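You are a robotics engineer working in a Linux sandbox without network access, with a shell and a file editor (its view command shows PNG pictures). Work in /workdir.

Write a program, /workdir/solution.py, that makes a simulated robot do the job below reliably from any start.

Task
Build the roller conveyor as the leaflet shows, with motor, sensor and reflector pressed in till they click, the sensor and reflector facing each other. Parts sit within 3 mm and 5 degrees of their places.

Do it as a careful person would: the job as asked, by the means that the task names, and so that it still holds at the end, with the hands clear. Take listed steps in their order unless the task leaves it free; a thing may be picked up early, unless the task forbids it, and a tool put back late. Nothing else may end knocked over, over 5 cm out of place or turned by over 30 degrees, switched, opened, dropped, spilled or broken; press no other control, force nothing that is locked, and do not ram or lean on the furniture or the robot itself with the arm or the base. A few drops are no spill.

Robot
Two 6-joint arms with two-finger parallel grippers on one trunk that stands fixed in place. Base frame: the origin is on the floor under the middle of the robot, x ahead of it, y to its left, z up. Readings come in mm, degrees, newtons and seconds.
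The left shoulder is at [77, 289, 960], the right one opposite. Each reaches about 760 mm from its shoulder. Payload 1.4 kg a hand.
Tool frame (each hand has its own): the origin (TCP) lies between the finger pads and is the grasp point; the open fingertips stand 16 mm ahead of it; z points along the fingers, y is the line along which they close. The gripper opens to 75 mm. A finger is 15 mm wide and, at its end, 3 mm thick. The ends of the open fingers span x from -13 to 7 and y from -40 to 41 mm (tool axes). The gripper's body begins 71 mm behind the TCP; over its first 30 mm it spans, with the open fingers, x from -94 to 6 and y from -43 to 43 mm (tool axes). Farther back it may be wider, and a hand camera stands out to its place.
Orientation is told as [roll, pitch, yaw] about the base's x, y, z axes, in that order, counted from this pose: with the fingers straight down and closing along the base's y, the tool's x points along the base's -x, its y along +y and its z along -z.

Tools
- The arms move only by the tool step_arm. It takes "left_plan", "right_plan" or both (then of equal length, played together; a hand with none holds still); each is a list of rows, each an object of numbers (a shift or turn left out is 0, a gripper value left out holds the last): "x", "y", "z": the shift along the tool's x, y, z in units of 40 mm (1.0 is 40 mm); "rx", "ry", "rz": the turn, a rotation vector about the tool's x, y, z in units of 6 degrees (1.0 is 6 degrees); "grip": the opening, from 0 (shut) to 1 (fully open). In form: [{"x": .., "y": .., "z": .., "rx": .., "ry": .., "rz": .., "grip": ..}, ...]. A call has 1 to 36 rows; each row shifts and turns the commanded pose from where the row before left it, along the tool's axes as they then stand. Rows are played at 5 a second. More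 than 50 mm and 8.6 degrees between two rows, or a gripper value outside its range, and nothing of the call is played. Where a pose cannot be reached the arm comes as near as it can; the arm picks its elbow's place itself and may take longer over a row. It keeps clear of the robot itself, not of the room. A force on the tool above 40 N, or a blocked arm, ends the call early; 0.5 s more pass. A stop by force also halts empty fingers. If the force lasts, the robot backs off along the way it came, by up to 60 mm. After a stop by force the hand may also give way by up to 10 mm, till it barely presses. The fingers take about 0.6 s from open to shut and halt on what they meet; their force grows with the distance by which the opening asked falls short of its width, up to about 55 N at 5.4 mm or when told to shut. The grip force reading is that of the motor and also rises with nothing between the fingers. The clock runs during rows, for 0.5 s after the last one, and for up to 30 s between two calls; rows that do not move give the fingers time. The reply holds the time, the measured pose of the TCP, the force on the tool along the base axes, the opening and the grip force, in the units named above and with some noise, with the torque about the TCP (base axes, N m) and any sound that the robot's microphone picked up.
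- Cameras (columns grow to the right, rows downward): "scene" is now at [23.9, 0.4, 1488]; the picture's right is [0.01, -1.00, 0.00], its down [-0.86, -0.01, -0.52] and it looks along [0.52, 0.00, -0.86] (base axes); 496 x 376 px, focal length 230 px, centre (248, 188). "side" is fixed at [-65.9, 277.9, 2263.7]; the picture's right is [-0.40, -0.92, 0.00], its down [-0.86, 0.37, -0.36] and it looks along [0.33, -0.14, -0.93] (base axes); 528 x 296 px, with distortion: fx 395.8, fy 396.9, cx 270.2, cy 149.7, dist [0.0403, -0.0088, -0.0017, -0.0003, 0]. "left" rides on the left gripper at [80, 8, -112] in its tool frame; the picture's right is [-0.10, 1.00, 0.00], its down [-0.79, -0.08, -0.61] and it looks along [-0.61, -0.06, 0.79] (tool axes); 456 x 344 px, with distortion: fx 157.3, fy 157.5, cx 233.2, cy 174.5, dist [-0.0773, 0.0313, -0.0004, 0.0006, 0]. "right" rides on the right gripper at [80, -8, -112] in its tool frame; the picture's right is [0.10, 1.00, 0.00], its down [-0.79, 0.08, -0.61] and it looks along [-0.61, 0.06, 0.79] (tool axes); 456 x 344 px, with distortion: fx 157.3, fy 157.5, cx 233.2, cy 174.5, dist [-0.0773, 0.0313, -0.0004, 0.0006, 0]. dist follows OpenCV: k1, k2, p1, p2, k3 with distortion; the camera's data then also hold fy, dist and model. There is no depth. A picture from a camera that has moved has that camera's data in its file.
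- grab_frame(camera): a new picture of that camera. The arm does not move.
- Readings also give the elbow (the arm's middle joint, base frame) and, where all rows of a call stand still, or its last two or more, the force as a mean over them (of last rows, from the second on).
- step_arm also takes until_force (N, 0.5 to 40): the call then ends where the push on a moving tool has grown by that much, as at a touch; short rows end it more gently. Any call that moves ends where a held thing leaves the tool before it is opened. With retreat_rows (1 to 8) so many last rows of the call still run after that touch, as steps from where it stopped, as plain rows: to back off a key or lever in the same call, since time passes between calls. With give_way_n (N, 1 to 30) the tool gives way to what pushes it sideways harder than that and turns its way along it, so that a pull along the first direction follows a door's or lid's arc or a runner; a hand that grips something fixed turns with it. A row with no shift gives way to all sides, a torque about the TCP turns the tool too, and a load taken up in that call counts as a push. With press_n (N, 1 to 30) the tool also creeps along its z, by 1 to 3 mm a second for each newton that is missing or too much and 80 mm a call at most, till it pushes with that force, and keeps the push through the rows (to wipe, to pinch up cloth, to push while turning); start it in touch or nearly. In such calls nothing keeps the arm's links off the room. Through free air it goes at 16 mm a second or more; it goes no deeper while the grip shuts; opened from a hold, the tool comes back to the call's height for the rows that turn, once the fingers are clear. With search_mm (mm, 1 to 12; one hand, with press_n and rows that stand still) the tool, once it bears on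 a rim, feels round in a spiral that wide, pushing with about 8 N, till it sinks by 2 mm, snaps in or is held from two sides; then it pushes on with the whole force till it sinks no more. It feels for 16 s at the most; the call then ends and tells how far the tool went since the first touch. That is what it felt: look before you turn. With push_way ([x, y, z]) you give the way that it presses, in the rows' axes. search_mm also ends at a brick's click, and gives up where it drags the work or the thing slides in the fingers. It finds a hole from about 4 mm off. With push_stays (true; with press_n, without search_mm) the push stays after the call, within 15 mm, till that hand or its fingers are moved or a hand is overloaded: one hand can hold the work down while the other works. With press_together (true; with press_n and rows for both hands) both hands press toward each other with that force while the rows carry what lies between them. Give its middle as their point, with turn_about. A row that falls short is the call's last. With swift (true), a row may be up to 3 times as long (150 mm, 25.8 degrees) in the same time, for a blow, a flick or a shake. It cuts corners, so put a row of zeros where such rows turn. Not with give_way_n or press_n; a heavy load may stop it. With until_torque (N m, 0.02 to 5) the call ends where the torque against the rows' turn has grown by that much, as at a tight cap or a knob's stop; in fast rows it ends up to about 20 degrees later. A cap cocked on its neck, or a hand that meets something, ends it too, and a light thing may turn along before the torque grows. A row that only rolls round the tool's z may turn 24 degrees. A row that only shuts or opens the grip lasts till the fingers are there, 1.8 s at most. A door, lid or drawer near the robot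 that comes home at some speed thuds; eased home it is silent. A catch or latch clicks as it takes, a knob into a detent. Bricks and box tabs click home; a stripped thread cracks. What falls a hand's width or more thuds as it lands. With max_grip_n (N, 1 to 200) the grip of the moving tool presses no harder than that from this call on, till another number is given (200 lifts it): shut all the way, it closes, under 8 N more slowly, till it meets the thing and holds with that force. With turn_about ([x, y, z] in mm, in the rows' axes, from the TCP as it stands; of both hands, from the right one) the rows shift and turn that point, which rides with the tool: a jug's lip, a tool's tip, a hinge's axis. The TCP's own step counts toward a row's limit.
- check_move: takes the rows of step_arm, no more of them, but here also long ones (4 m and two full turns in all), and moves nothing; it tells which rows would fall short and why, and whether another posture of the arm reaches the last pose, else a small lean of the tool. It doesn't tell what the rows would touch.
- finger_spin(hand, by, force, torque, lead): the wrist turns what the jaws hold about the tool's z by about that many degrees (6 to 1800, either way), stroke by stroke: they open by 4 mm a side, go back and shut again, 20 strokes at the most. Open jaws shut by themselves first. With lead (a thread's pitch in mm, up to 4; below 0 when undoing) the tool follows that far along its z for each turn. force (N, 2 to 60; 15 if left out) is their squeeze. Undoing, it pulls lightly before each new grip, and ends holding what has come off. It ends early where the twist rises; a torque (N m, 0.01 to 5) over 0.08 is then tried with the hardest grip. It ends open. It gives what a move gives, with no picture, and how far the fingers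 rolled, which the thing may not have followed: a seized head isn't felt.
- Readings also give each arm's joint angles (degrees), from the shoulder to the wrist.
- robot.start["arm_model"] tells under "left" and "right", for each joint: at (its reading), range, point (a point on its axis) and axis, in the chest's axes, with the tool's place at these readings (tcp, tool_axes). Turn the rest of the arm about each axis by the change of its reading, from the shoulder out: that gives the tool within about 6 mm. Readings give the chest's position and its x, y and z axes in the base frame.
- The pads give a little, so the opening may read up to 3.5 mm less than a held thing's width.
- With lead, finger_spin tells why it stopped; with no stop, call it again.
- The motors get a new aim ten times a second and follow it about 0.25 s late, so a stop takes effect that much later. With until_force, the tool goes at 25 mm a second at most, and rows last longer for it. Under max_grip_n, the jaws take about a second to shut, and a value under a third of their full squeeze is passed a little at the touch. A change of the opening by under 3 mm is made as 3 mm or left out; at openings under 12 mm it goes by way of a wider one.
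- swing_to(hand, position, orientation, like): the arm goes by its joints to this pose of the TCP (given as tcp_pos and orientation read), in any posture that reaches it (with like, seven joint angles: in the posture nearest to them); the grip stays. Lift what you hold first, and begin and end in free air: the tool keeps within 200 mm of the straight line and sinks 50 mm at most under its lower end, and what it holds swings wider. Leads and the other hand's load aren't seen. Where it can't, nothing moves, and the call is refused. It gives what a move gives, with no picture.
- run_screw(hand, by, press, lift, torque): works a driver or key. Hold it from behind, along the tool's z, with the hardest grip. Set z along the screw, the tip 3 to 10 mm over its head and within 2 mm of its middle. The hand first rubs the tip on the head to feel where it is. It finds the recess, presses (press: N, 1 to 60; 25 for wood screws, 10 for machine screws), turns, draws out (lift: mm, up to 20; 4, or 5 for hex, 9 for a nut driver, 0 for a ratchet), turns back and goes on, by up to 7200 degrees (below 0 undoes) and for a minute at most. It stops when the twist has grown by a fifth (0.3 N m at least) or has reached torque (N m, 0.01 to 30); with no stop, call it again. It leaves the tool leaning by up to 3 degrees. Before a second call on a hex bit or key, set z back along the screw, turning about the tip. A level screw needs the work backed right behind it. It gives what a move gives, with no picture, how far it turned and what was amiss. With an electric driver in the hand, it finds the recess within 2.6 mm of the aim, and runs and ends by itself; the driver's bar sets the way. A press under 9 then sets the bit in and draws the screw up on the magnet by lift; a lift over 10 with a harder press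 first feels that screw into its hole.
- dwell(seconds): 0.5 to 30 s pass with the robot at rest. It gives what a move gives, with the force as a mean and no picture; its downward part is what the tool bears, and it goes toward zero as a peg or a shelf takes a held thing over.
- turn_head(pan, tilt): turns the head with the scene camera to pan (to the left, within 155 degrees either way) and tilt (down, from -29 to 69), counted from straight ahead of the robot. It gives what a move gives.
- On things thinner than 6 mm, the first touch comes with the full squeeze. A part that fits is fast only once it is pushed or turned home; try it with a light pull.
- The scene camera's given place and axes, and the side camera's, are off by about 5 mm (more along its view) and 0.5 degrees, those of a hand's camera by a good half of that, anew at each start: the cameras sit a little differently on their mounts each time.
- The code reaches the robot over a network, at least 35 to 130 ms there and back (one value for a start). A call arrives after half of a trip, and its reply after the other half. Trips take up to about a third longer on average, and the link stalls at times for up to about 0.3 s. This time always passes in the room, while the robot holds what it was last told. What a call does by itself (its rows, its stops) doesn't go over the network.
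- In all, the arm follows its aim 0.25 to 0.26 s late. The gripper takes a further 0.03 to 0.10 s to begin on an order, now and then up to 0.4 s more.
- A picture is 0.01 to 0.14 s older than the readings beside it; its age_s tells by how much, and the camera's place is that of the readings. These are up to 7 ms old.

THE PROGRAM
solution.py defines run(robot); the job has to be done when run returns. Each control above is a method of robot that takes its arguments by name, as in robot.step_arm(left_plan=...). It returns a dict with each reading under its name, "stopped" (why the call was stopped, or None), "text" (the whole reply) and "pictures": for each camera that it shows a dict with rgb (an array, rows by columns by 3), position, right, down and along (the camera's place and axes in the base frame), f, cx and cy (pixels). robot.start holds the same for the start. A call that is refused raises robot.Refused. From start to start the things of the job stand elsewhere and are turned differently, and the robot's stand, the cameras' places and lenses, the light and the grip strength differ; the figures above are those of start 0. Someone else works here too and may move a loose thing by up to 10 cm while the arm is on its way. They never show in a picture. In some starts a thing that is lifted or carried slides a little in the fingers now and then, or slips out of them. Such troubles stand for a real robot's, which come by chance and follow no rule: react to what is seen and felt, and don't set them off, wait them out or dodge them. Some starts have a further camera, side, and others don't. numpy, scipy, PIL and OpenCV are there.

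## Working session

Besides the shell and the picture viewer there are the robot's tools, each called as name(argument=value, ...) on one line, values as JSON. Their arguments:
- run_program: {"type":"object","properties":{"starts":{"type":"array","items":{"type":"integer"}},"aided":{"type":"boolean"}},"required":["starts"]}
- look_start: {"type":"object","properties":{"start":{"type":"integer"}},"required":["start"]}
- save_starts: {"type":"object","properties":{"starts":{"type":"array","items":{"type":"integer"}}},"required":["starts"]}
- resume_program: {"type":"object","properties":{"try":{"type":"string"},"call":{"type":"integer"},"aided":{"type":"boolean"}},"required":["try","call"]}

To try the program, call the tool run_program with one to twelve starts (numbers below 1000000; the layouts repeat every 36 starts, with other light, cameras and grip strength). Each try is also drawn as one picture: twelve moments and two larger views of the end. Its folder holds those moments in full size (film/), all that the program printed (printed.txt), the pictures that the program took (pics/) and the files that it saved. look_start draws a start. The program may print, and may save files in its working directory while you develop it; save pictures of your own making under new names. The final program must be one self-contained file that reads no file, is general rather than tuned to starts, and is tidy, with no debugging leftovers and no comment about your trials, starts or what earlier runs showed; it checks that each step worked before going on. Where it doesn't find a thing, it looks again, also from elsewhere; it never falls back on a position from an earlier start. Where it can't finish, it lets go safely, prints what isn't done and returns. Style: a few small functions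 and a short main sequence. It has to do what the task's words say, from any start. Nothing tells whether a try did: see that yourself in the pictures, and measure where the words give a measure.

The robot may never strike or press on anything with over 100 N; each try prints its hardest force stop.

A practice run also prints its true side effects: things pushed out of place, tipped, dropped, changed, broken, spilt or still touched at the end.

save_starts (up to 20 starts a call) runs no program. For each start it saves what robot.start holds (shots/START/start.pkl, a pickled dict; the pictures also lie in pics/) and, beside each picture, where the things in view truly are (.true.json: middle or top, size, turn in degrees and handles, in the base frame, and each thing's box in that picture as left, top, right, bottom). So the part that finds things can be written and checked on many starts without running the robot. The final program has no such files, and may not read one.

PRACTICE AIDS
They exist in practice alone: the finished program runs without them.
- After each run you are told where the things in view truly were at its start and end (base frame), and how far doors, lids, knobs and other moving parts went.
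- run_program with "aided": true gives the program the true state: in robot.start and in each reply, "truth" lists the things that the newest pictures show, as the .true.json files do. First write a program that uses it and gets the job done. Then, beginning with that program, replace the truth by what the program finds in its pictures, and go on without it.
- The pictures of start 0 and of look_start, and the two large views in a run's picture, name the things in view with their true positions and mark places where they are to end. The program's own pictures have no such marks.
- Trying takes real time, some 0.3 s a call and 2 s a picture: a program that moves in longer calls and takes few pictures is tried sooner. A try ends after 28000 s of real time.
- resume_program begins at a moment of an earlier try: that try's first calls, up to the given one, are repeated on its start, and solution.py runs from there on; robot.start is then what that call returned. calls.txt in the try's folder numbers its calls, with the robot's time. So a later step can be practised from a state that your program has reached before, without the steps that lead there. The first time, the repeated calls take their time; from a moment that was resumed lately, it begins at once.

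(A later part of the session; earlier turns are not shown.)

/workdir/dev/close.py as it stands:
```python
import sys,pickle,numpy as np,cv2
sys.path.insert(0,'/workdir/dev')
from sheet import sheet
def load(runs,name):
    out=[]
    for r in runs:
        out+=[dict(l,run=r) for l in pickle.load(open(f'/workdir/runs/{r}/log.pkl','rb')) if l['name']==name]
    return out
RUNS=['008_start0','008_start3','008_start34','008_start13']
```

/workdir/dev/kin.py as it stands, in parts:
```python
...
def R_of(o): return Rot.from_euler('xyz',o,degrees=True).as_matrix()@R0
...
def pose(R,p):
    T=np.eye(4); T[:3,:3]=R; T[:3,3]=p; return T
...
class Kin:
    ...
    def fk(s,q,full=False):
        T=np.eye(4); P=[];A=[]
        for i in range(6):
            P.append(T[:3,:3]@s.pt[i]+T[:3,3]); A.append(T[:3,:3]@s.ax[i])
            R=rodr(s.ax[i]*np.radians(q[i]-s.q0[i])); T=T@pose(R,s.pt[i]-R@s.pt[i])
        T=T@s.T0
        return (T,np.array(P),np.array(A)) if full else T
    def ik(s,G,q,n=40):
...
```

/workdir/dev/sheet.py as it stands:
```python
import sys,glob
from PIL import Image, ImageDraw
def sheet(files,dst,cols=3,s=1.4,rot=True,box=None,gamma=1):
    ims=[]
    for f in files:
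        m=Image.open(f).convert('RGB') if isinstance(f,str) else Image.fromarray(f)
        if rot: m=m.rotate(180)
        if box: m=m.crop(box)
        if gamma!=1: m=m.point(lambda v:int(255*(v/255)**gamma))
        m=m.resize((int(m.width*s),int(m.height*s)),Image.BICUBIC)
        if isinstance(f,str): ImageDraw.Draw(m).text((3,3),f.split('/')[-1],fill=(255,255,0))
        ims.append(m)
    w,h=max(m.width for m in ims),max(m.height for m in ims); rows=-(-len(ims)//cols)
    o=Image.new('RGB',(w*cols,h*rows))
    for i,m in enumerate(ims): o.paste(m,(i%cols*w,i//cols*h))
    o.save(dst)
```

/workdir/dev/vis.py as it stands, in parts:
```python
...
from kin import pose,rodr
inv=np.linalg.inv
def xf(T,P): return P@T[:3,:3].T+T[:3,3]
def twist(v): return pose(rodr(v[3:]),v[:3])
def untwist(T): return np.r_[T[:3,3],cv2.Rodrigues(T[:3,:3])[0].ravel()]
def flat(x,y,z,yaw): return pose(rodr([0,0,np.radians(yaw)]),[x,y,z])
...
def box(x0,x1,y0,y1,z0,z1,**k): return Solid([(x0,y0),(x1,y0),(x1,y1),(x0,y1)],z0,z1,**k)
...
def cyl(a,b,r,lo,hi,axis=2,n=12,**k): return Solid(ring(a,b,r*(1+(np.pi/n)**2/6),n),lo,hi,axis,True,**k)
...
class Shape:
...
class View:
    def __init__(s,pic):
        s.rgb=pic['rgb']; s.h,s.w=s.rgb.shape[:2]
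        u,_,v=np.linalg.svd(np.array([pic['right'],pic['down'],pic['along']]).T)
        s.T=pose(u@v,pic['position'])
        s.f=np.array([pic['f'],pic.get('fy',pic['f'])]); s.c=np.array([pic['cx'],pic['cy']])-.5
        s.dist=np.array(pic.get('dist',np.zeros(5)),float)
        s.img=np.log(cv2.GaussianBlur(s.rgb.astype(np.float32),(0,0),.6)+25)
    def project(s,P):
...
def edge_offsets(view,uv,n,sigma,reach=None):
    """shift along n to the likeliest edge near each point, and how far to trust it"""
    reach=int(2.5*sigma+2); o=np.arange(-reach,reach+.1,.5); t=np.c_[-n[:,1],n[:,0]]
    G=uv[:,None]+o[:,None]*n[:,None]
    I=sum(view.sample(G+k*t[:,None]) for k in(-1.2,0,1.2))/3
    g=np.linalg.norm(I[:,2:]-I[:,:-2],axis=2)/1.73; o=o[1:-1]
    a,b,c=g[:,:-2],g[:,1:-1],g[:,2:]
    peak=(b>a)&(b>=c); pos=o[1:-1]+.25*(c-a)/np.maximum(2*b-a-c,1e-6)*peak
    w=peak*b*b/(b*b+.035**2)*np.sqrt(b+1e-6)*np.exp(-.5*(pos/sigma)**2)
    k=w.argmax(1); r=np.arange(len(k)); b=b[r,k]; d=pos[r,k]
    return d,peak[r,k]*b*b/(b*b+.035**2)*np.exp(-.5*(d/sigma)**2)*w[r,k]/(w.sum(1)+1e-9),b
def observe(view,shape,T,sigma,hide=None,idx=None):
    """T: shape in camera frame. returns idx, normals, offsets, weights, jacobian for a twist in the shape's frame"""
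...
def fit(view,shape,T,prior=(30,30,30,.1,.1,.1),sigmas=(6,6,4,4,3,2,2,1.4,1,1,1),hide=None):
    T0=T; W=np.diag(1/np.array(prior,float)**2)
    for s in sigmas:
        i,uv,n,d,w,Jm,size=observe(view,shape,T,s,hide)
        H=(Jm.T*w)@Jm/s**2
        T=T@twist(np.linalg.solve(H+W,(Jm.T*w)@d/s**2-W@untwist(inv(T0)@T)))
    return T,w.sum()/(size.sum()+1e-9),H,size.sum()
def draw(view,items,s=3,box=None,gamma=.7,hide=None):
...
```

View /workdir/view/b.png

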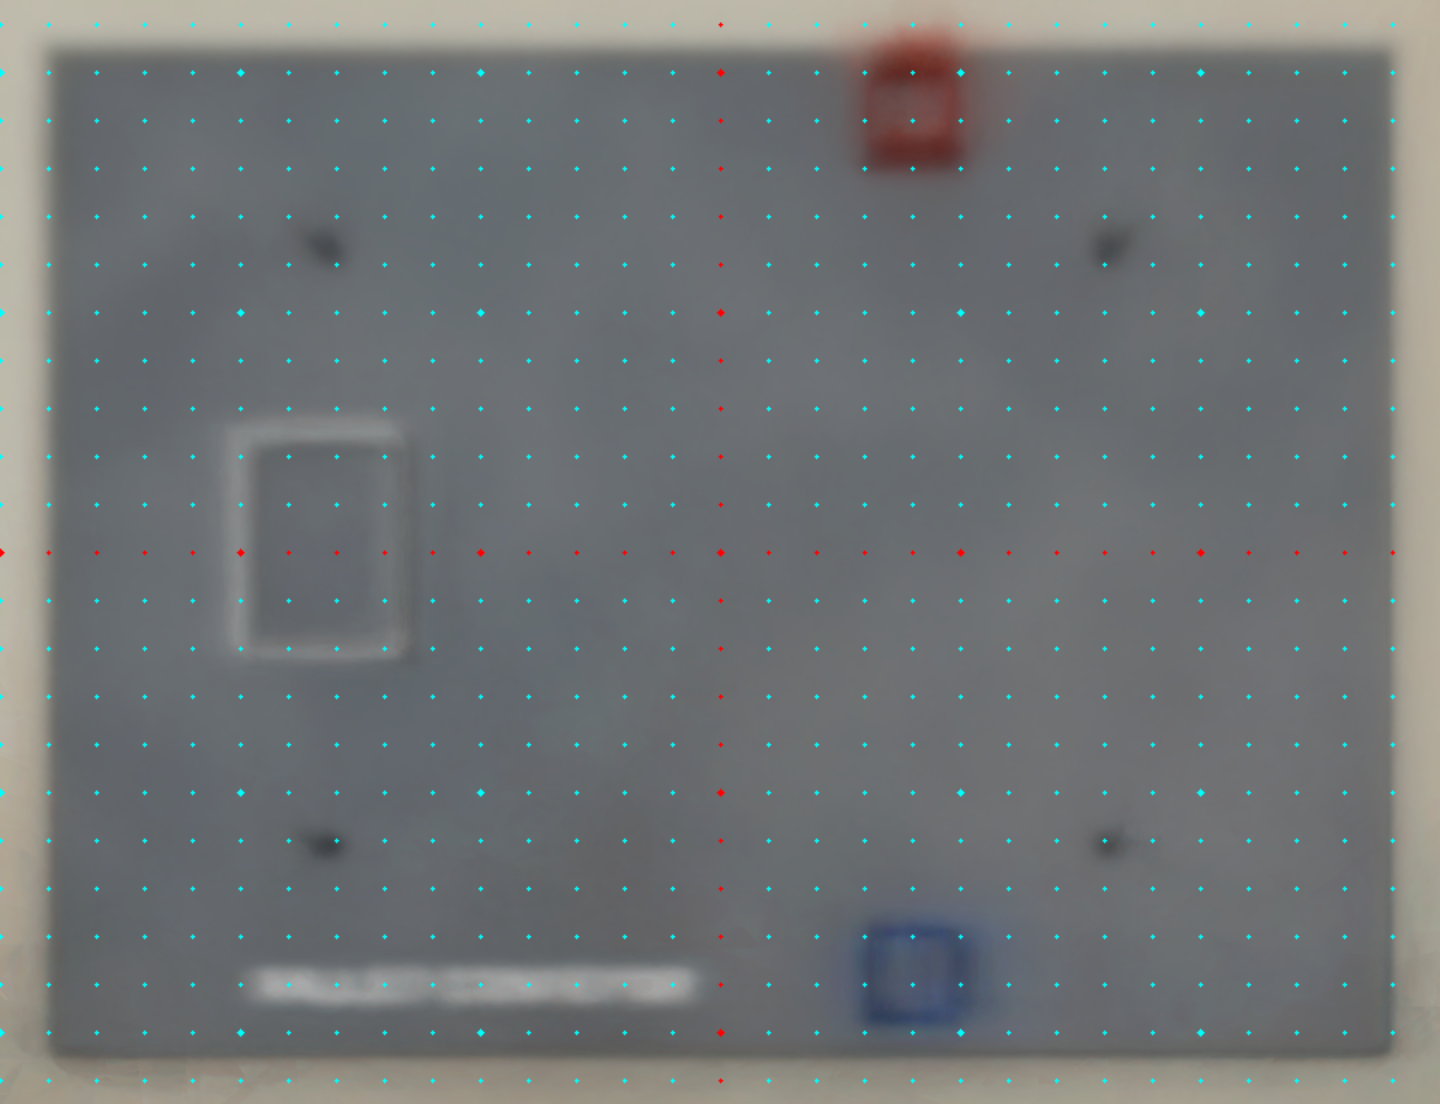

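```bash
cd /workdir; cat > dev/ba.py <<'E'
from vis import *
np.set_printoptions(precision=2,suppress=True,linewidth=200)
def adjust(make,par,free,obs,iters=(2,1.5,1,1,1,.8),step=3,prior=(30,30,30,.1,.1,.1),sig=3,quiet=False):
    """obs: list of dict(v,T,hide). refines poses and free parameters"""
    par=dict(par); p0=np.array([par[k] for k in free],float)
    for s in iters:
        S=Shape(*make(par),step=step); dP=[]
        for k in free:
            q=dict(par); q[k]+=.02; dP.append((Shape(*make(q),like=S).P-S.P)/.02)
        dP=np.array(dP); A=np.eye(len(free))/sig**2; b=-(np.array([par[k] for k in free])-p0)/sig**2; keep=[]
        for o in obs:
            W=np.diag(1/np.array(o.get('prior',prior),float)**2)
            i,uv,n,d,w,Jm,size=observe(o['v'],S,o['T'],s,o.get('hide'))
            o['q']=w.sum()/(size.sum()+1e-9); w=w/s**2
            Jp=np.einsum('kij,ij->ik',dP[:,i],Jm[:,:3])
            H=inv((Jm.T*w)@Jm+W); C=(Jm.T*w)@Jp; g=(Jm.T*w)@d-W@untwist(inv(o.setdefault('T0',o['T']))@o['T'])
            A+=(Jp.T*w)@Jp-C.T@H@C; b+=(Jp.T*w)@d-C.T@H@g; keep.append((H,C,g))
        x=np.linalg.solve(A,b)
        for k,v in zip(free,x): par[k]+=v
        for o,(H,C,g) in zip(obs,keep): o['T']=o['T']@twist(H@(g-C@x))
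    if not quiet: print(' '.join(f'{k}={par[k]:.2f}({e:.2f})' for k,e in zip(free,np.sqrt(np.diag(inv(A))))),'q',np.mean([o['q'] for o in obs]).round(3))
    return par,Shape(*make(par),step=step)
def grip_hide(P,uv): return (uv[:,1]>150+np.maximum(0,np.abs(uv[:,0]-228)-60)*1.0)&(np.abs(uv[:,0]-228)<120)
def shut_hide(P,uv): return (uv[:,1]>150+np.abs(uv[:,0]-238)*1.2)&(np.abs(uv[:,0]-238)<100)
def wall(x,y,hx,hy,w,z0,z1):
    return [box(x-hx,x+hx,y-hy,y-hy+w,z0,z1),box(x-hx,x+hx,y+hy-w,y+hy,z0,z1),box(x-hx,x-hx+w,y-hy+w,y+hy-w,z0,z1),box(x+hx-w,x+hx,y-hy+w,y+hy-w,z0,z1)]
E
cat > dev/t1.py <<'E'
import sys,pickle; sys.path.insert(0,'/workdir/dev')
from ba import *
from close import *
def make(p):
    h=p['h']
    S=[box(-140,140,-105,105,0,h)]+[cyl(a*p['px'],b*p['py'],p['pr'],h,p['ph'],n=8) for a in(1,-1) for b in(1,-1)]
    for b in(1,-1): S+=wall(p['sx'],b*p['sy'],p['so'],p['so'],p['sw'],h,p['sh'])
    S+=wall(p['mx'],p['my'],p['mhx'],p['mhy'],p['mw'],h,p['mh'])
    return S,[]
par=dict(h=8,px=80,py=61,pr=2.5,ph=19,sx=40,sy=90,so=10.5,sw=3,sh=24,mx=-83,my=1,mhx=17.5,mhy=23.5,mw=3,mh=12)
bed0=Shape([box(-140,140,-105,105,0,8)]); bed=Shape(*make(par))
obs=[]
LL=[(l,grip_hide,run) for run in ['009_start2','009_start6','009_start5','009_start30'] for l in pickle.load(open(f'/workdir/runs/{run}/log.pkl','rb'))[1:]]
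LL+=[(l,shut_hide,l['run']) for l in load(RUNS,'conveyor bed')]
for l,hide,run in LL:
    t=[t for t in l['truth'] if t['name']=='conveyor bed']
    if not t: continue
    t=t[0]; B=flat(*t['centre'][:2],740,t['yaw'])
    v=View(l['pic']); T0=inv(v.T)@B
    T,q,H,n=fit(v,bed0,T0,sigmas=(14,14,10,10,6,6,4,4),hide=hide)
    T,q,H,n=fit(v,bed,T,sigmas=(4,3,3,2,2,1.4,1,1),hide=hide)
    if q>.3 and n>100: obs.append(dict(v=v,T=T,hide=hide,run=run))
print(len(obs),len(LL))
par,S=adjust(make,par,list(par),obs)
par,S=adjust(make,par,list(par),obs,iters=(1,1,1,.7,.7))
ims=[draw(o['v'],[(S,o['T'])],4,(100,0,370,170),.6,o['hide']) for o in obs if o['run']=='008_start3'][:8:2]
sheet(ims,'/workdir/view/a.png',2,.9)
E
time python3 dev/t1.py
```

```text
243 246
h=6.84(0.05) px=80.47(0.02) py=61.41(0.02) pr=2.46(0.02) ph=18.51(0.07) sx=40.21(0.03) sy=88.71(0.02) so=10.41(0.01) sw=2.82(0.02) sh=18.93(0.06) mx=-81.68(0.02) my=0.72(0.03) mhx=17.54(0.02) mhy=24.10(0.02) mw=2.77(0.02) mh=10.17(0.06) q 0.74
h=6.97(0.05) px=80.53(0.02) py=61.42(0.02) pr=2.49(0.01) ph=19.03(0.06) sx=40.17(0.02) sy=88.59(0.01) so=10.50(0.01) sw=3.02(0.02) sh=18.40(0.05) mx=-81.43(0.02) my=0.78(0.02) mhx=17.75(0.01) mhy=24.30(0.02) mw=2.96(0.02) mh=10.22(0.05) q 0.731
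real	0m16.033s
user	0m15.697s
sys	0m0.555s
```

View /workdir/view/a.png

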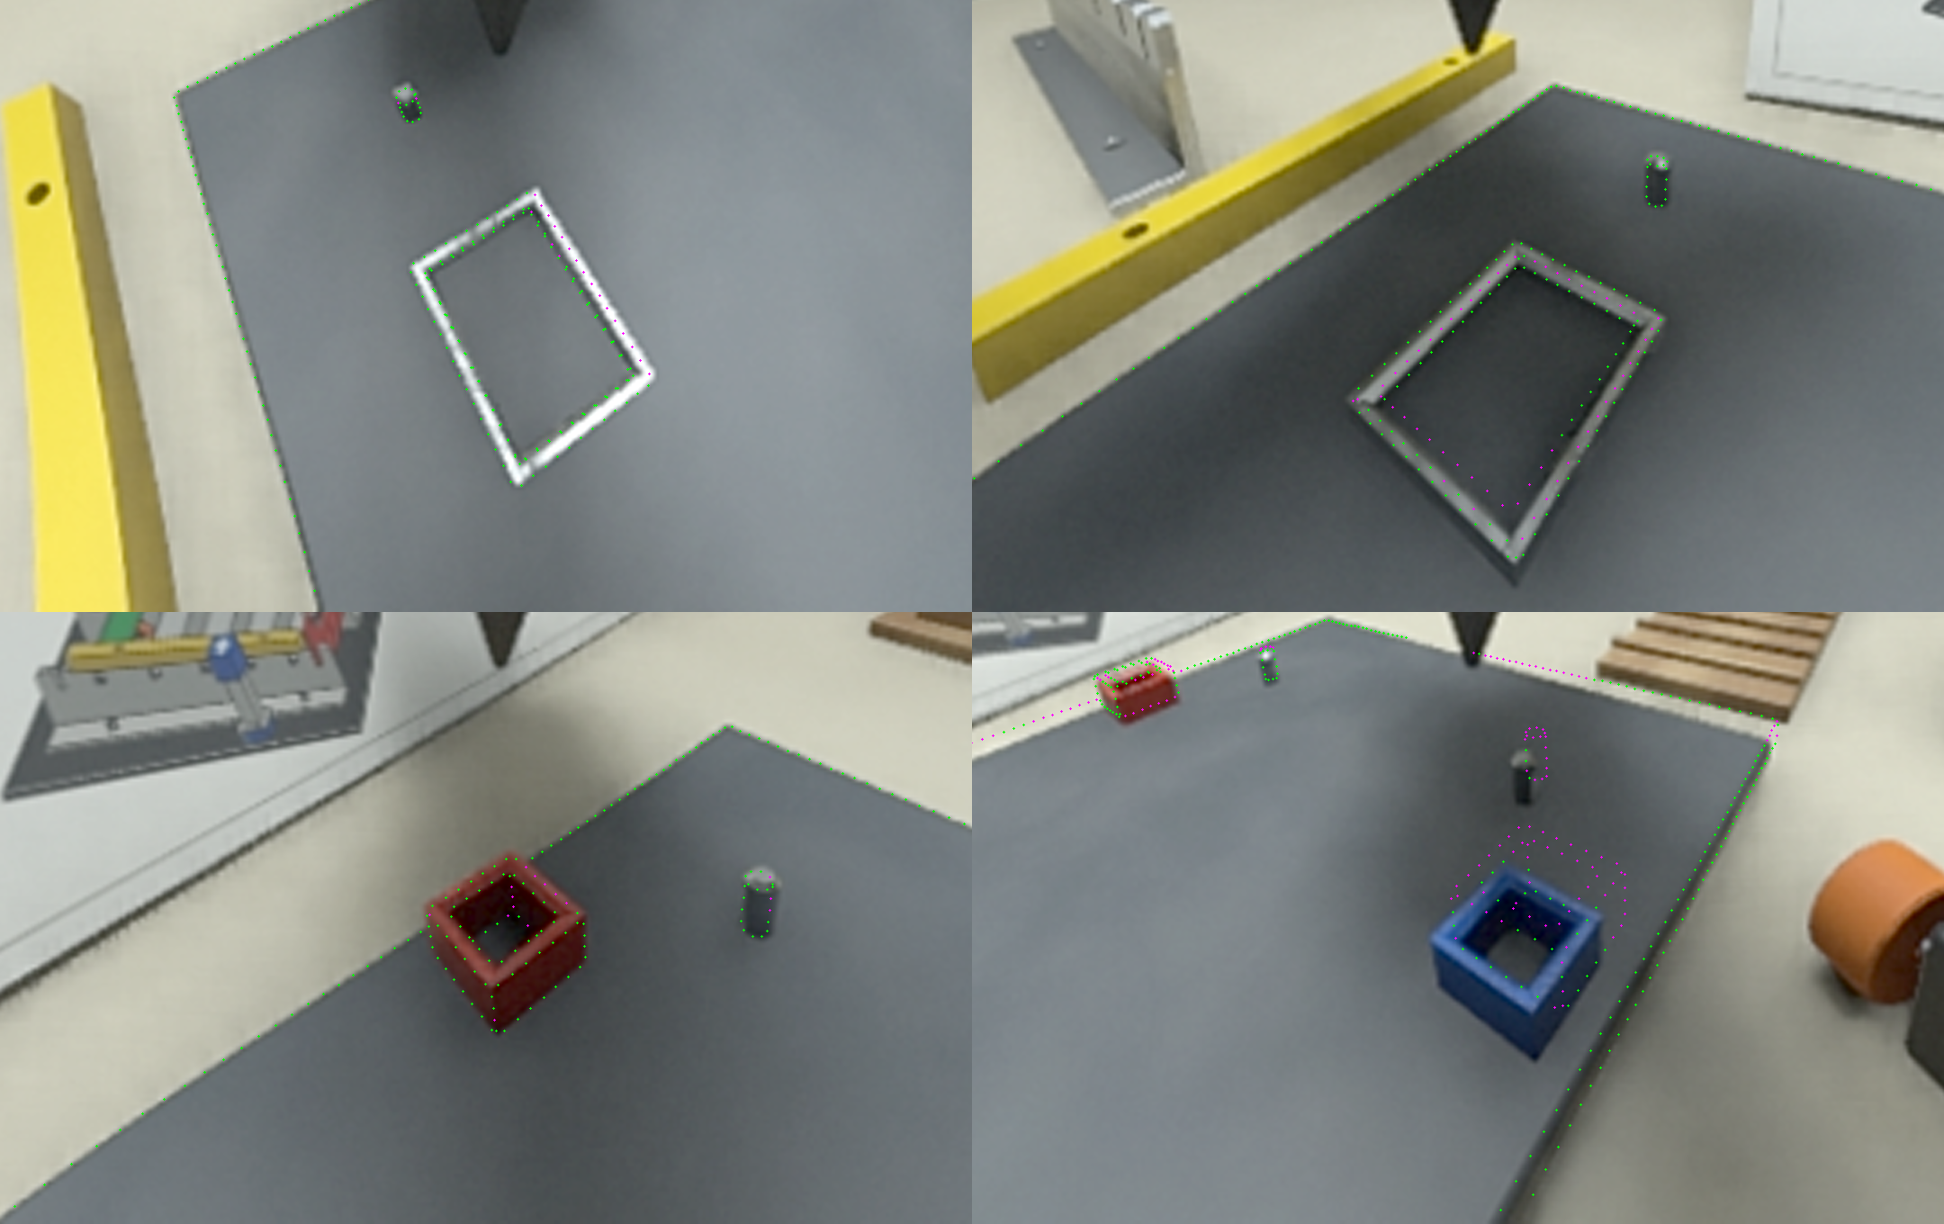

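```bash
cd /workdir; python3 - <<'E'
s=open('dev/vis.py').read()
s=s.replace("s.img=np.log(cv2.GaussianBlur(s.rgb.astype(np.float32),(0,0),.6)+25)","s.img=cv2.GaussianBlur(255*(s.rgb.astype(np.float32)/255)**GAM[0],(0,0),.6)")
s=s.replace("inv=np.linalg.inv\n","inv=np.linalg.inv\nGAM=[1.]\n")
s=s.replace("    w=peak*b*b/","    b=b/(GAM[0]*(I[:,2:-2].mean(2)+25/GAM[0]**2))\n    w=peak*b*b/")
open('dev/vis.py','w').write(s)
s=open('dev/t1.py').read()
s=s.replace("def make(p):\n    h=p['h']\n    S=[box(-140,140,-105,105,0,h)]","GAM[0]=float(sys.argv[1])\ndef make(p):\n    h=10\n    S=[box(-140,140,-105,105,p['h'],h)]")
s=s.replace("par=dict(h=8,px=80,py=61,pr=2.5,ph=19,sx=40,sy=90,so=10.5,sw=3,sh=24,mx=-83,my=1,mhx=17.5,mhy=23.5,mw=3,mh=12)","par=dict(h=2,px=80,py=61,pr=2.5,ph=23,sx=40,sy=88,so=10.5,sw=3,sh=22,mx=-80,my=0,mhx=17.5,mhy=23.5,mw=3,mh=14)")
s=s.replace("0,8)]); bed","2,10)]); bed").replace("q>.3 and","q>.55 and")
open('dev/t1.py','w').write(s)
E
python3 dev/t1.py 1 & python3 dev/t1.py 2.2; wait;  python3 dev/t1.py 1.5
```

```text
233 246
h=2.80(0.06) px=80.35(0.02) py=61.25(0.02) pr=2.50(0.02) ph=22.38(0.05) sx=40.09(0.02) sy=88.33(0.02) so=10.54(0.01) sw=2.95(0.02) sh=21.84(0.03) mx=-80.41(0.02) my=0.46(0.02) mhx=17.66(0.02) mhy=23.86(0.02) mw=2.57(0.02) mh=14.08(0.03) q 0.782
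h=2.56(0.05) px=80.39(0.02) py=61.28(0.02) pr=2.52(0.01) ph=22.36(0.05) sx=40.10(0.02) sy=88.35(0.01) so=10.58(0.01) sw=3.03(0.02) sh=21.87(0.03) mx=-80.43(0.02) my=0.52(0.02) mhx=17.74(0.01) mhy=24.00(0.02) mw=2.63(0.02) mh=14.25(0.03) q 0.766
232 246
h=2.98(0.07) px=80.11(0.03) py=61.03(0.02) pr=2.42(0.02) ph=22.65(0.05) sx=39.94(0.03) sy=88.04(0.02) so=10.55(0.01) sw=2.81(0.02) sh=22.31(0.03) mx=-80.23(0.02) my=0.48(0.02) mhx=17.57(0.02) mhy=23.68(0.02) mw=2.14(0.02) mh=14.65(0.03) q 0.761
h=2.74(0.06) px=80.12(0.02) py=61.05(0.02) pr=2.46(0.01) ph=22.67(0.05) sx=39.95(0.02) sy=88.04(0.01) so=10.58(0.01) sw=2.93(0.02) sh=22.34(0.03) mx=-80.25(0.02) my=0.46(0.02) mhx=17.68(0.01) mhy=23.76(0.02) mw=2.11(0.02) mh=15.00(0.03) q 0.748
233 246
h=2.61(0.06) px=80.25(0.02) py=61.18(0.02) pr=2.48(0.02) ph=22.49(0.05) sx=40.05(0.02) sy=88.22(0.02) so=10.58(0.01) sw=2.95(0.02) sh=22.07(0.03) mx=-80.31(0.02) my=0.45(0.02) mhx=17.64(0.02) mhy=23.77(0.02) mw=2.40(0.02) mh=14.36(0.03) q 0.78
h=2.36(0.05) px=80.28(0.02) py=61.21(0.02) pr=2.51(0.01) ph=22.47(0.05) sx=40.07(0.02) sy=88.24(0.01) so=10.60(0.01) sw=3.05(0.02) sh=22.08(0.03) mx=-80.33(0.02) my=0.45(0.02) mhx=17.76(0.01) mhy=23.88(0.02) mw=2.41(0.02) mh=14.62(0.03) q 0.765
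```

```bash
cd /workdir; sed -i 's/GAM=\[1.\]/GAM=[2.]/' dev/vis.py
cat > dev/t2.py <<'E'
import sys,pickle; sys.path.insert(0,'/workdir/dev')
from ba import *
from kin import *
S=[box(-140,140,-105,105,2.5,10)]+[cyl(a*80,b*61,2.5,10,22.6,n=8) for a in(1,-1) for b in(1,-1)]
for b in(1,-1): S+=wall(40,b*88,10.55,10.55,3,10,22.2)
S+=wall(-80,0,17.6,23.7,2.4,10,14.6)
bed=Shape(S); bed0=Shape(S[:1])
out=[]
for st in [0,2,5,6,20,30]:
    L=pickle.load(open(f'/workdir/runs/009_start{st}/log.pkl','rb')); d=pickle.load(open(f'/workdir/shots/{st}/start.pkl','rb'))
    t=[t for t in L[0]['truth'] if t['name']=='conveyor bed'][0]; B=flat(*t['centre'][:2],740,t['yaw'])
    for l in L[1:]:
        h=l['h']; k=Kin(d,h); v=View(l['pic']); T0=inv(v.T)@B; r=l['r']
        T,q,H,n=fit(v,bed0,T0,sigmas=(14,14,10,10,6,6,4,4),hide=grip_hide)
        T,q,H,n=fit(v,bed,T,sigmas=(4,3,3,2,2,1.4,1,1,1,1),hide=grip_hide)
        M=pose(R_of(r[h+'_orientation']),r[h+'_tcp_pos']); qm,_=k.ik(M,np.array(r[h+'_joint angles'])[J])
        out.append(dict(st=st,h=h,T=T,H=H,q=q,n=n,B=B,M=M,qm=qm,X=inv(M)@v.T,k=k,f=r[h+'_force'],tq=r[h+'_torque']))
pickle.dump(out,open('/workdir/dev/kerr.pkl','wb'))
for st,h in [(0,'left'),(2,'right')]:
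  for o in out:
    if (o['st'],o['h'])==(st,h):
        Mt=o['B']@inv(o['T'])@inv(o['X']); qt,_=o['k'].ik(Mt,o['qm'])
        print('%.2f'%o['q'],o['qm'].round(),'dq',(qt-o['qm']).round(1),'dp',(Mt[:3,3]-o['M'][:3,3]).round(1),'drot(tool)',np.degrees(untwist(inv(o['M'])@Mt)[3:]).round(1))
  print(o['X'])
E
python3 dev/t2.py
```

```text
0.75 [ 32.  19. 101.  52.  71. -48.] dq [-0.6 -1.2  1.9 -0.8  0.2 -1.1] dp [-1.3  6.3 -1.1] drot(tool) [-0.5 -0.   0.7]
0.86 [ 34.  50.  57.  53.  65. -13.] dq [-0.5 -0.2  0.6  0.6 -0.1 -1.4] dp [-0.1  6.8 -2.1] drot(tool) [0.1 0.7 0.5]
0.84 [ 42.  40.  75.  62.  84. -59.] dq [-0.2 -0.5  1.3 -0.5  0.1 -0.9] dp [-0.8  3.7 -2. ] drot(tool) [0.2 0.2 0.7]
0.82 [31. 40. 75. 51. 88. 76.] dq [-0.1  0.2 -0.4  1.  -0.3 -1.1] dp [-3.   1.8 -0.8] drot(tool) [-0.8  0.5  1. ]
0.86 [32. 46. 58. 62. 72. 22.] dq [-0.2 -1.   1.7 -0.3  0.5 -0.8] dp [-1.9  5.6 -0.3] drot(tool) [-0.6  0.   0.5]
0.78 [ 48.  41.  59.  68. 111.  18.] dq [ 0.1 -1.   2.5 -0.9  0.  -0.8] dp [-4.   3.9 -3.3] drot(tool) [-0.1  0.4  1.1]
0.65 [ 21.   4. 123.  25.  73.  16.] dq [-0.6 -0.3  1.1 -0.6 -0.6 -1.4] dp [-2.4  3.8 -3.4] drot(tool) [0.3 0.2 0.8]
0.76 [ 34.  18. 112.  24.  85. -64.] dq [-1.4 -0.9  1.3 -0.2 -1.5 -2. ] dp [-0.1  7.7 -0.5] drot(tool) [ 0.4 -0.8  0.7]
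0.75 [ 35.   3. 115.  35.  77. -36.] dq [-0.2 -1.8  3.6 -2.6  0.4 -1.3] dp [-3.6  6.4 -6. ] drot(tool) [-0.9 -0.4  1.3]
0.86 [25. 47. 52. 63. 70. 35.] dq [-0.2 -0.9  1.4 -0.1  0.1 -1. ] dp [-3.   3.9 -0.2] drot(tool) [-0.4  0.2  0.8]
0.78 [ 33.  10. 121.  20.  80.  67.] dq [-0.1 -0.6  0.6  0.5  0.2 -1.1] dp [-3.4  4.2 -1.4] drot(tool) [-0.6 -0.   0.9]
0.84 [29. 23. 94. 30. 80. 28.] dq [-0.1 -0.7  1.1  0.1  0.  -1.2] dp [-3.8  4.2 -1.8] drot(tool) [-0.3  0.4  1. ]
0.77 [ 15.  21. 103.  27.  73.  31.] dq [-0.2 -0.8  1.4 -0.4  0.1 -0.9] dp [-4.1  3.7 -1.4] drot(tool) [-0.2 -0.   0.7]
0.76 [41. 18. 99. 35. 78. 50.] dq [ 0.2 -0.6  0.9  0.5  0.2 -1.1] dp [-5.1  4.  -2.2] drot(tool) [-0.7  0.5  1.1]
0.76 [ 30.   8. 117.  24.  71.  16.] dq [-0.1 -1.1  1.9 -0.9  0.4 -1. ] dp [-4.2  4.8 -3.2] drot(tool) [-0.4 -0.2  0.9]
0.79 [ 44.  25.  97.  41. 104.  55.] dq [ 0.1 -0.2  0.4  0.6 -0.  -0.9] dp [-4.   3.  -1.4] drot(tool) [-0.6  0.5  1.3]
0.82 [22. 46. 54. 73. 72.  1.] dq [-0.5 -1.1  1.8 -0.6  0.  -0.8] dp [-1.6  5.1  0.4] drot(tool) [-0.1 -0.1  0.4]
0.80 [ 42.  46.  57.  55. 113.  54.] dq [ 0.5  0.6 -0.6  1.3  0.5 -0.6] dp [-4.4  0.3 -3.2] drot(tool) [-1.   0.3  1.5]
0.80 [ 36.  12. 105.  47.  70. -78.] dq [-0.6 -0.3  0.8 -0.  -0.3 -1.2] dp [-0.5  4.2 -1.9] drot(tool) [ 0.3 -0.1  0.6]
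0.77 [ 40.  14. 105.  39.  89.  52.] dq [ 0.5 -1.3  1.7 -0.4  1.  -0.5] dp [-5.5  4.3 -1.4] drot(tool) [-0.6 -0.6  0.9]
0.87 [27. 46. 53. 67. 79. 23.] dq [-0.2 -1.2  2.  -0.6  0.1 -0.9] dp [-3.2  4.3  0.1] drot(tool) [-0.3  0.1  0.7]
0.83 [ 12.   9. 119.  33.  70.  76.] dq [-0.4  0.1  0.2  0.2 -0.8 -1.4] dp [-2.3  1.6 -1. ] drot(tool) [-0.2  0.7  0.8]
0.78 [ 44.  16. 101.  44. 106.  64.] dq [ 0.2 -0.3  0.4  0.6 -0.  -0.7] dp [-4.6  2.5 -1.1] drot(tool) [-0.6  0.4  1.1]
0.83 [ 36.   3. 112.  40. 109.  55.] dq [ 0.4 -0.5  0.8  0.2  0.2 -0.5] dp [-5.2  1.3 -2. ] drot(tool) [-0.3  0.2  1. ]
[[   0.1    -0.79   -0.61   79.04]
 [   1.      0.08    0.06   -7.96]
 [   0.     -0.61    0.79 -111.3 ]
 [   0.      0.      0.      1.  ]]
0.77 [ 34.   8. 115.  25.  99.  65.] dq [ 2.7 -1.   1.5 -1.   3.7  1.4] dp [-6.7  5.4 -0. ] drot(tool) [ 0.1 -2.5 -0.7]
0.81 [ 52.  24.  89.  43. 105. -39.] dq [ 2.4 -0.   0.9 -0.6  4.3  1.3] dp [-7.4  3.9  0.5] drot(tool) [ 2.8  1.7 -0.9]
0.77 [ 48.  31.  85.  41.  88. -72.] dq [ 1.5 -0.3  0.6 -0.6  3.3  0.6] dp [-2.8  1.2  1.7] drot(tool) [ 1.1  2.5 -0.8]
0.84 [35. 37. 69. 63. 82. 63.] dq [ 1.5 -1.3  2.2 -1.8  2.4  0.9] dp [-4.7  3.7 -2.1] drot(tool) [ 0.2 -2.2 -0.7]
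0.74 [ 43.  12.  99.  58.  76. -76.] dq [ 1.4 -0.3  0.3 -0.7  3.2  1.3] dp [0.8 0.2 0.9] drot(tool) [ 1.1  2.7 -0.2]
0.84 [30. 48. 59. 69. 70. 32.] dq [ 0.9 -0.9  2.1 -1.8  1.6  0.5] dp [-3.   1.4 -4.5] drot(tool) [ 1.2 -1.  -0.5]
0.68 [ 50.  39.  71.  69. 109.  33.] dq [ 1.5  1.  -1.6  1.2  1.6  1.2] dp [-3.4  6.1  0.4] drot(tool) [ 1.4 -0.8 -0.4]
0.82 [ 59.  55.  38.  72. 113. -20.] dq [ 2.3 -2.1  6.  -3.7  4.1  1.5] dp [-10.6   3.8  -3.4] drot(tool) [ 3.6  0.3 -0.6]
0.83 [ 42.  42.  54.  75. 105.   6.] dq [ 1.7 -1.6  3.2 -1.8  2.7  1.3] dp [-6.   2.5 -0.2] drot(tool) [ 2.4 -1.  -0.2]
0.84 [ 53.  33.  94.  30. 106. -47.] dq [ 1.4  0.1  0.3 -0.1  3.   0.7] dp [-4.   1.1  1.4] drot(tool) [ 1.8  1.7 -0.6]
0.73 [ 49.  17. 108.  33.  97.  67.] dq [ 2.7 -0.1  0.3 -0.4  3.7  1.9] dp [-6.1  6.3 -0.8] drot(tool) [ 0.5 -2.7 -0.5]
0.76 [ 56.  35.  70.  57. 111.  32.] dq [ 1.9  0.6 -0.4  0.6  3.1  1.5] dp [-6.2  4.9 -0.6] drot(tool) [ 2.  -1.4 -0.4]
0.78 [ 42.  35.  79.  55.  72. -43.] dq [ 1.2 -0.9  1.5 -1.3  3.1  0.9] dp [-1.3 -0.8 -1. ] drot(tool) [ 2.4  1.7 -0.4]
0.81 [ 42.  39.  65.  56.  72. -85.] dq [ 0.7 -0.3  0.7 -0.7  2.8  0.3] dp [ 1.4 -1.5 -0.6] drot(tool) [ 0.4  2.5 -0.4]
0.69 [ 52.  -4. 136.  16.  99. -78.] dq [ 2.4  0.3 -0.3  0.1  4.2  1.3] dp [-2.1  2.   3.9] drot(tool) [ 0.9  2.9 -0.8]
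0.78 [17. 28. 85. 48. 68. 65.] dq [ 1.9 -2.6  3.3 -2.4  3.3  1.4] dp [-7.1  5.  -0.1] drot(tool) [ 0.1 -2.9 -0.9]
0.79 [ 57.  30.  94.  31.  85. -71.] dq [ 1.2 -0.6  1.7 -2.   3.   0.6] dp [-1.6 -0.5 -0.9] drot(tool) [ 1.5  2.1 -0.5]
0.86 [ 53.  40.  74.  52. 106. -36.] dq [ 1.5 -0.4  0.9 -0.6  3.   0.9] dp [-4.1  1.7  2. ] drot(tool) [ 2.4  1.2 -0.5]
0.78 [ 54.  28.  91.  55.  84. -83.] dq [ 1.  -0.5  1.4 -1.7  2.8  0.9] dp [ 1.3 -0.5 -0.7] drot(tool) [ 1.1  2.6 -0.2]
0.81 [ 51.  44.  64.  51. 112. -26.] dq [1.5 0.  0.3 0.2 2.8 0.7] dp [-6.   2.8  1.6] drot(tool) [ 2.   0.9 -0.8]
0.79 [34. 34. 73. 56. 92. 55.] dq [ 1.7 -2.   3.5 -2.6  3.   0.9] dp [-5.9  2.8 -1.7] drot(tool) [ 0.4 -2.7 -0.7]
0.80 [ 40.  37.  71.  53.  65. -22.] dq [ 1.  -1.1  1.9 -1.4  2.9  0.6] dp [-2.1 -0.9 -2.8] drot(tool) [ 2.4  0.8 -0.6]
0.85 [ 41.  56.  46.  75.  81. -45.] dq [ 0.9 -0.5  1.1 -0.8  2.6  0.7] dp [-0.4 -0.2  0.1] drot(tool) [ 1.9  1.6 -0.2]
0.75 [45. 40. 83. 28. 75. -3.] dq [ 1.4 -0.9  2.3 -2.   3.6  0.5] dp [-3.6 -0.1 -4.6] drot(tool) [ 2.9 -0.2 -0.8]
[[   0.1    -0.79   -0.61   79.04]
 [   1.      0.08    0.06   -7.96]
 [   0.     -0.61    0.79 -111.3 ]
 [   0.      0.      0.      1.  ]]
```

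```bash
cd /workdir; cat > dev/t3.py <<'E'
import sys,pickle; sys.path.insert(0,'/workdir/dev')
from ba import *
from kin import *
from scipy.optimize import least_squares
O=pickle.load(open('/workdir/dev/kerr.pkl','rb'))
def grav(k,q):
    T,P,A=k.fk(q,True)
    pts=[(1,(P[1]+P[2])/2,1.5),(2,(P[2]+P[3])/2,1.0),(3,P[3],.4),(3,P[4],.4),(4,P[5],.4),(5,xf(T,np.array([-40.,0,-90])),.7)]
    tau=np.zeros(6)
    for j,c,m in pts:
        for i in range(j+1): tau[i]+=np.cross(c-P[i],[0,0,-9.81*m])@A[i]/1000
    return tau
for o in O: o['tau']=grav(o['k'],o['qm'])
print(np.array([o['tau'] for o in O]).mean(0),np.array([o['tau'] for o in O]).std(0))
def model(x,o,mode):
    q=o['qm']+x[:6]
    if 'g' in mode: q=q+x[12:18]*o['tau']
    if 's' in mode: q=q+x[21:27]*np.sin(np.radians(o['qm']))+x[27:33]*np.cos(np.radians(o['qm']))
    if 'b' in mode: q=q+x[21:27]*np.tanh(o['tau']/.05)
    C=o['k'].fk(q)@o['X']@twist(np.r_[x[6:9],np.radians(x[9:12])])
    return inv(C)@o['B']@flat(x[18],x[19],0,x[20])
sig=np.r_[[3]*6,2,2,3,.4,.4,.4,[1e-3,.3,.3,2,2,2],.4,.4,.3,[1]*12]
for mode in ['','g','gb','gs']:
  print('mode',mode); R=[]
  for st in [0,2,5,6,20,30]:
    for h in['left','right']:
        S=[o for o in O if (o['st'],o['h'])==(st,h) and o['q']>.65]
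        def res(x): return np.concatenate([np.linalg.cholesky(o['H']+1e-6*np.eye(6)).T@untwist(inv(o['T'])@model(x,o,mode))*.7 for o in S]+[x/sig])
        r=least_squares(res,np.zeros(33),loss='soft_l1',f_scale=2)
        E=[]
        for o in S:
            a=inv(o['T'])@inv(o['X']); b=inv(model(r.x,o,mode))@inv(o['X']); E.append(np.r_[a[:3,3]-b[:3,3],np.degrees(untwist(a@inv(b))[3:])])
        E=np.array(E); R.append(np.sqrt((E**2).mean(0)))
        if mode in('g',): print(st,h[0],'%.0f'%r.cost,'off',r.x[:6],'X',r.x[6:12],'c',r.x[13:18])
        R[-1]=np.r_[R[-1],r.cost]
  print(np.mean(R,0))
E
python3 dev/t3.py
```

```text
[ 0.    9.85  6.32  0.61  0.   -0.  ] [0.   2.28 0.26 0.26 0.16 0.01]
mode 
[  1.58   2.18   1.6    0.72   0.47   0.21 357.97]
mode g
0 l 298 off [-0.6  -0.39  0.45  0.01 -0.72 -0.84] X [-1.07 -1.6  -2.8  -0.21  0.21  0.38] c [ 0.03  0.01  0.14  1.05 -1.48]
0 r 431 off [ 0.33 -1.16  2.2  -4.43  0.9   3.24] X [-1.94  2.29 -2.48  0.18 -0.35  0.02] c [ 0.09 -0.26  0.4   0.51 -0.18]
2 l 285 off [-0.74 -1.28  0.09 -1.64 -2.89 -2.76] X [-1.82 -2.67 -3.61  0.02 -0.17  0.14] c [0.07 0.04 0.56 0.78 0.75]
2 r 283 off [ 1.02  0.75  0.11 -0.53  2.18  0.09] X [ 0.87  0.44 -6.17  0.1   0.05 -0.1 ] c [ 0.02 -0.12  0.28  0.6   0.64]
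5 l 335 off [ 0.3  -1.3   0.97  0.13  1.17 -1.77] X [ 1.74 -2.02 -1.08 -0.17  0.21  0.  ] c [ 0.07 -0.02  0.47  0.92  2.  ]
5 r 333 off [-2.16  0.09 -0.44  1.82 -2.42 -0.48] X [ 1.59 -2.92  0.93 -0.07 -0.08 -0.3 ] c [0.03 0.04 0.74 1.65 0.96]
6 l 285 off [ 0.1  -0.05 -1.22  1.25  0.84  1.25] X [-0.76 -0.4  -2.44 -0.07  0.05  0.16] c [0.01 0.28 0.09 0.21 0.02]
6 r 389 off [ 0.96  0.38  1.88 -2.43 -0.14  3.8 ] X [ 3.35  3.32 -4.55  0.13 -0.09 -0.41] c [ 0.03 -0.28  0.19 -0.35  1.17]
20 l 333 off [ 0.18 -0.79  0.14  0.11  1.5   1.12] X [ 0.55  0.01 -2.58  0.25  0.41  0.32] c [0.03 0.2  0.04 0.4  1.18]
20 r 332 off [ 1.03 -0.37  0.53 -3.39  0.68 -2.42] X [ 0.08  2.06 -2.35  0.   -0.09 -0.08] c [ 0.04 -0.    0.21  0.28 -2.3 ]
30 l 325 off [ 0.17 -0.96  1.01  0.75  1.14 -0.6 ] X [ 0.59  1.45  2.13 -0.08  0.18  0.12] c [0.05 0.03 0.26 0.22 6.48]
30 r 337 off [-0.58  1.03  0.37  3.55  0.3  -0.44] X [ 0.46 -2.14  2.39 -0.07  0.31  0.08] c [-0.02 -0.11  0.07  0.82  1.71]
[  1.59   2.02   1.48   0.68   0.47   0.2  330.4 ]
mode gb
[  1.58   2.01   1.5    0.68   0.49   0.19 313.39]
mode gs
[  1.67   1.9    1.41   0.66   0.5    0.22 275.59]
```

```bash
cd /workdir; python3 - <<'E'
s=open('dev/t3.py').read()
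s=s.replace("print(np.array([o['tau']","for a,o in zip([O[0]]+O[:-1],O): o['dir']=np.tanh((o['qm']-a['qm'])/2) if (a['st'],a['h'])==(o['st'],o['h']) else np.zeros(6)\nprint(np.array([o['tau']")
s=s.replace("    C=o['k']","    if 'd' in mode: q=q+x[21:27]*o['dir']\n    if 'l' in mode: q=q+x[27:33]*(o['qm']-[30,30,80,50,90,0])/50\n    C=o['k']")
s=s.replace("['','g','gb','gs']","['gd','gl','gdl']").replace("if mode in('g',): print(st,h[0],'%.0f'%r.cost,'off',r.x[:6],'X',r.x[6:12],'c',r.x[13:18])","if mode in('gdl',): print(st,h[0],'%.0f'%r.cost,'d',r.x[21:27],'l',r.x[27:33])")
s=s.replace("  print(np.mean(R,0))","  print(np.mean(R,0)); print('meas sigma',np.median([np.sqrt(np.diag(inv(o['H']))) for o in O],0)*[1,1,1,57,57,57])")
open('dev/t3.py','w').write(s)
E
python3 dev/t3.py
```

```text
[ 0.    9.85  6.32  0.61  0.   -0.  ] [0.   2.28 0.26 0.26 0.16 0.01]
mode gd
[  1.56   1.93   1.48   0.65   0.48   0.18 279.08]
meas sigma [0.17 0.18 0.4  0.27 0.23 0.1 ]
mode gl
[  1.66   1.93   1.41   0.65   0.5    0.2  297.21]
meas sigma [0.17 0.18 0.4  0.27 0.23 0.1 ]
mode gdl
0 l 230 d [-0.11 -0.13 -0.07 -0.01 -0.08 -0.04] l [ 0.73 -0.5   0.1   0.34 -0.06 -0.11]
0 r 318 d [-0.1  -0.08 -0.07 -0.06 -0.17  0.09] l [ 1.56  1.   -0.62  1.08  0.13 -0.1 ]
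2 l 197 d [-0.14 -0.03 -0.02 -0.02 -0.19 -0.1 ] l [ 1.09  1.3  -0.23  0.23 -0.45  0.08]
2 r 226 d [-0.03 -0.07 -0.    0.01 -0.05 -0.08] l [ 0.21  0.16 -0.2  -0.09 -3.33 -0.03]
5 l 294 d [ 0.   -0.05  0.01 -0.04 -0.04 -0.02] l [-0.31  0.13 -0.2   0.29 -0.48 -0.14]
5 r 220 d [-0.05 -0.17 -0.1  -0.07 -0.15 -0.1 ] l [-0.06 -1.73 -0.37 -0.19 -1.18  0.04]
6 l 201 d [-0.08 -0.05  0.    0.04 -0.11  0.04] l [ 0.01 -0.03 -0.01  0.51  0.03 -0.09]
6 r 258 d [-0.14  0.04  0.06  0.05 -0.13 -0.07] l [ 0.81  0.01 -0.59  0.13 -2.34 -0.05]
20 l 289 d [-0.05 -0.01  0.03  0.01 -0.1  -0.07] l [ 0.04 -0.36  0.24  0.65  0.46 -0.04]
20 r 234 d [-0.    0.    0.   -0.01 -0.06  0.03] l [ 1.11 -1.43 -0.27 -0.1  -2.9  -0.2 ]
30 l 240 d [-0.11 -0.04  0.01 -0.03 -0.14 -0.12] l [-0.18 -0.47  0.02  0.37  0.28  0.07]
30 r 262 d [-0.03 -0.07  0.06  0.06 -0.07  0.01] l [-0.84 -1.47 -0.19  0.31 -1.06 -0.  ]
[  1.61   1.87   1.4    0.64   0.49   0.2  247.45]
meas sigma [0.17 0.18 0.4  0.27 0.23 0.1 ]
```

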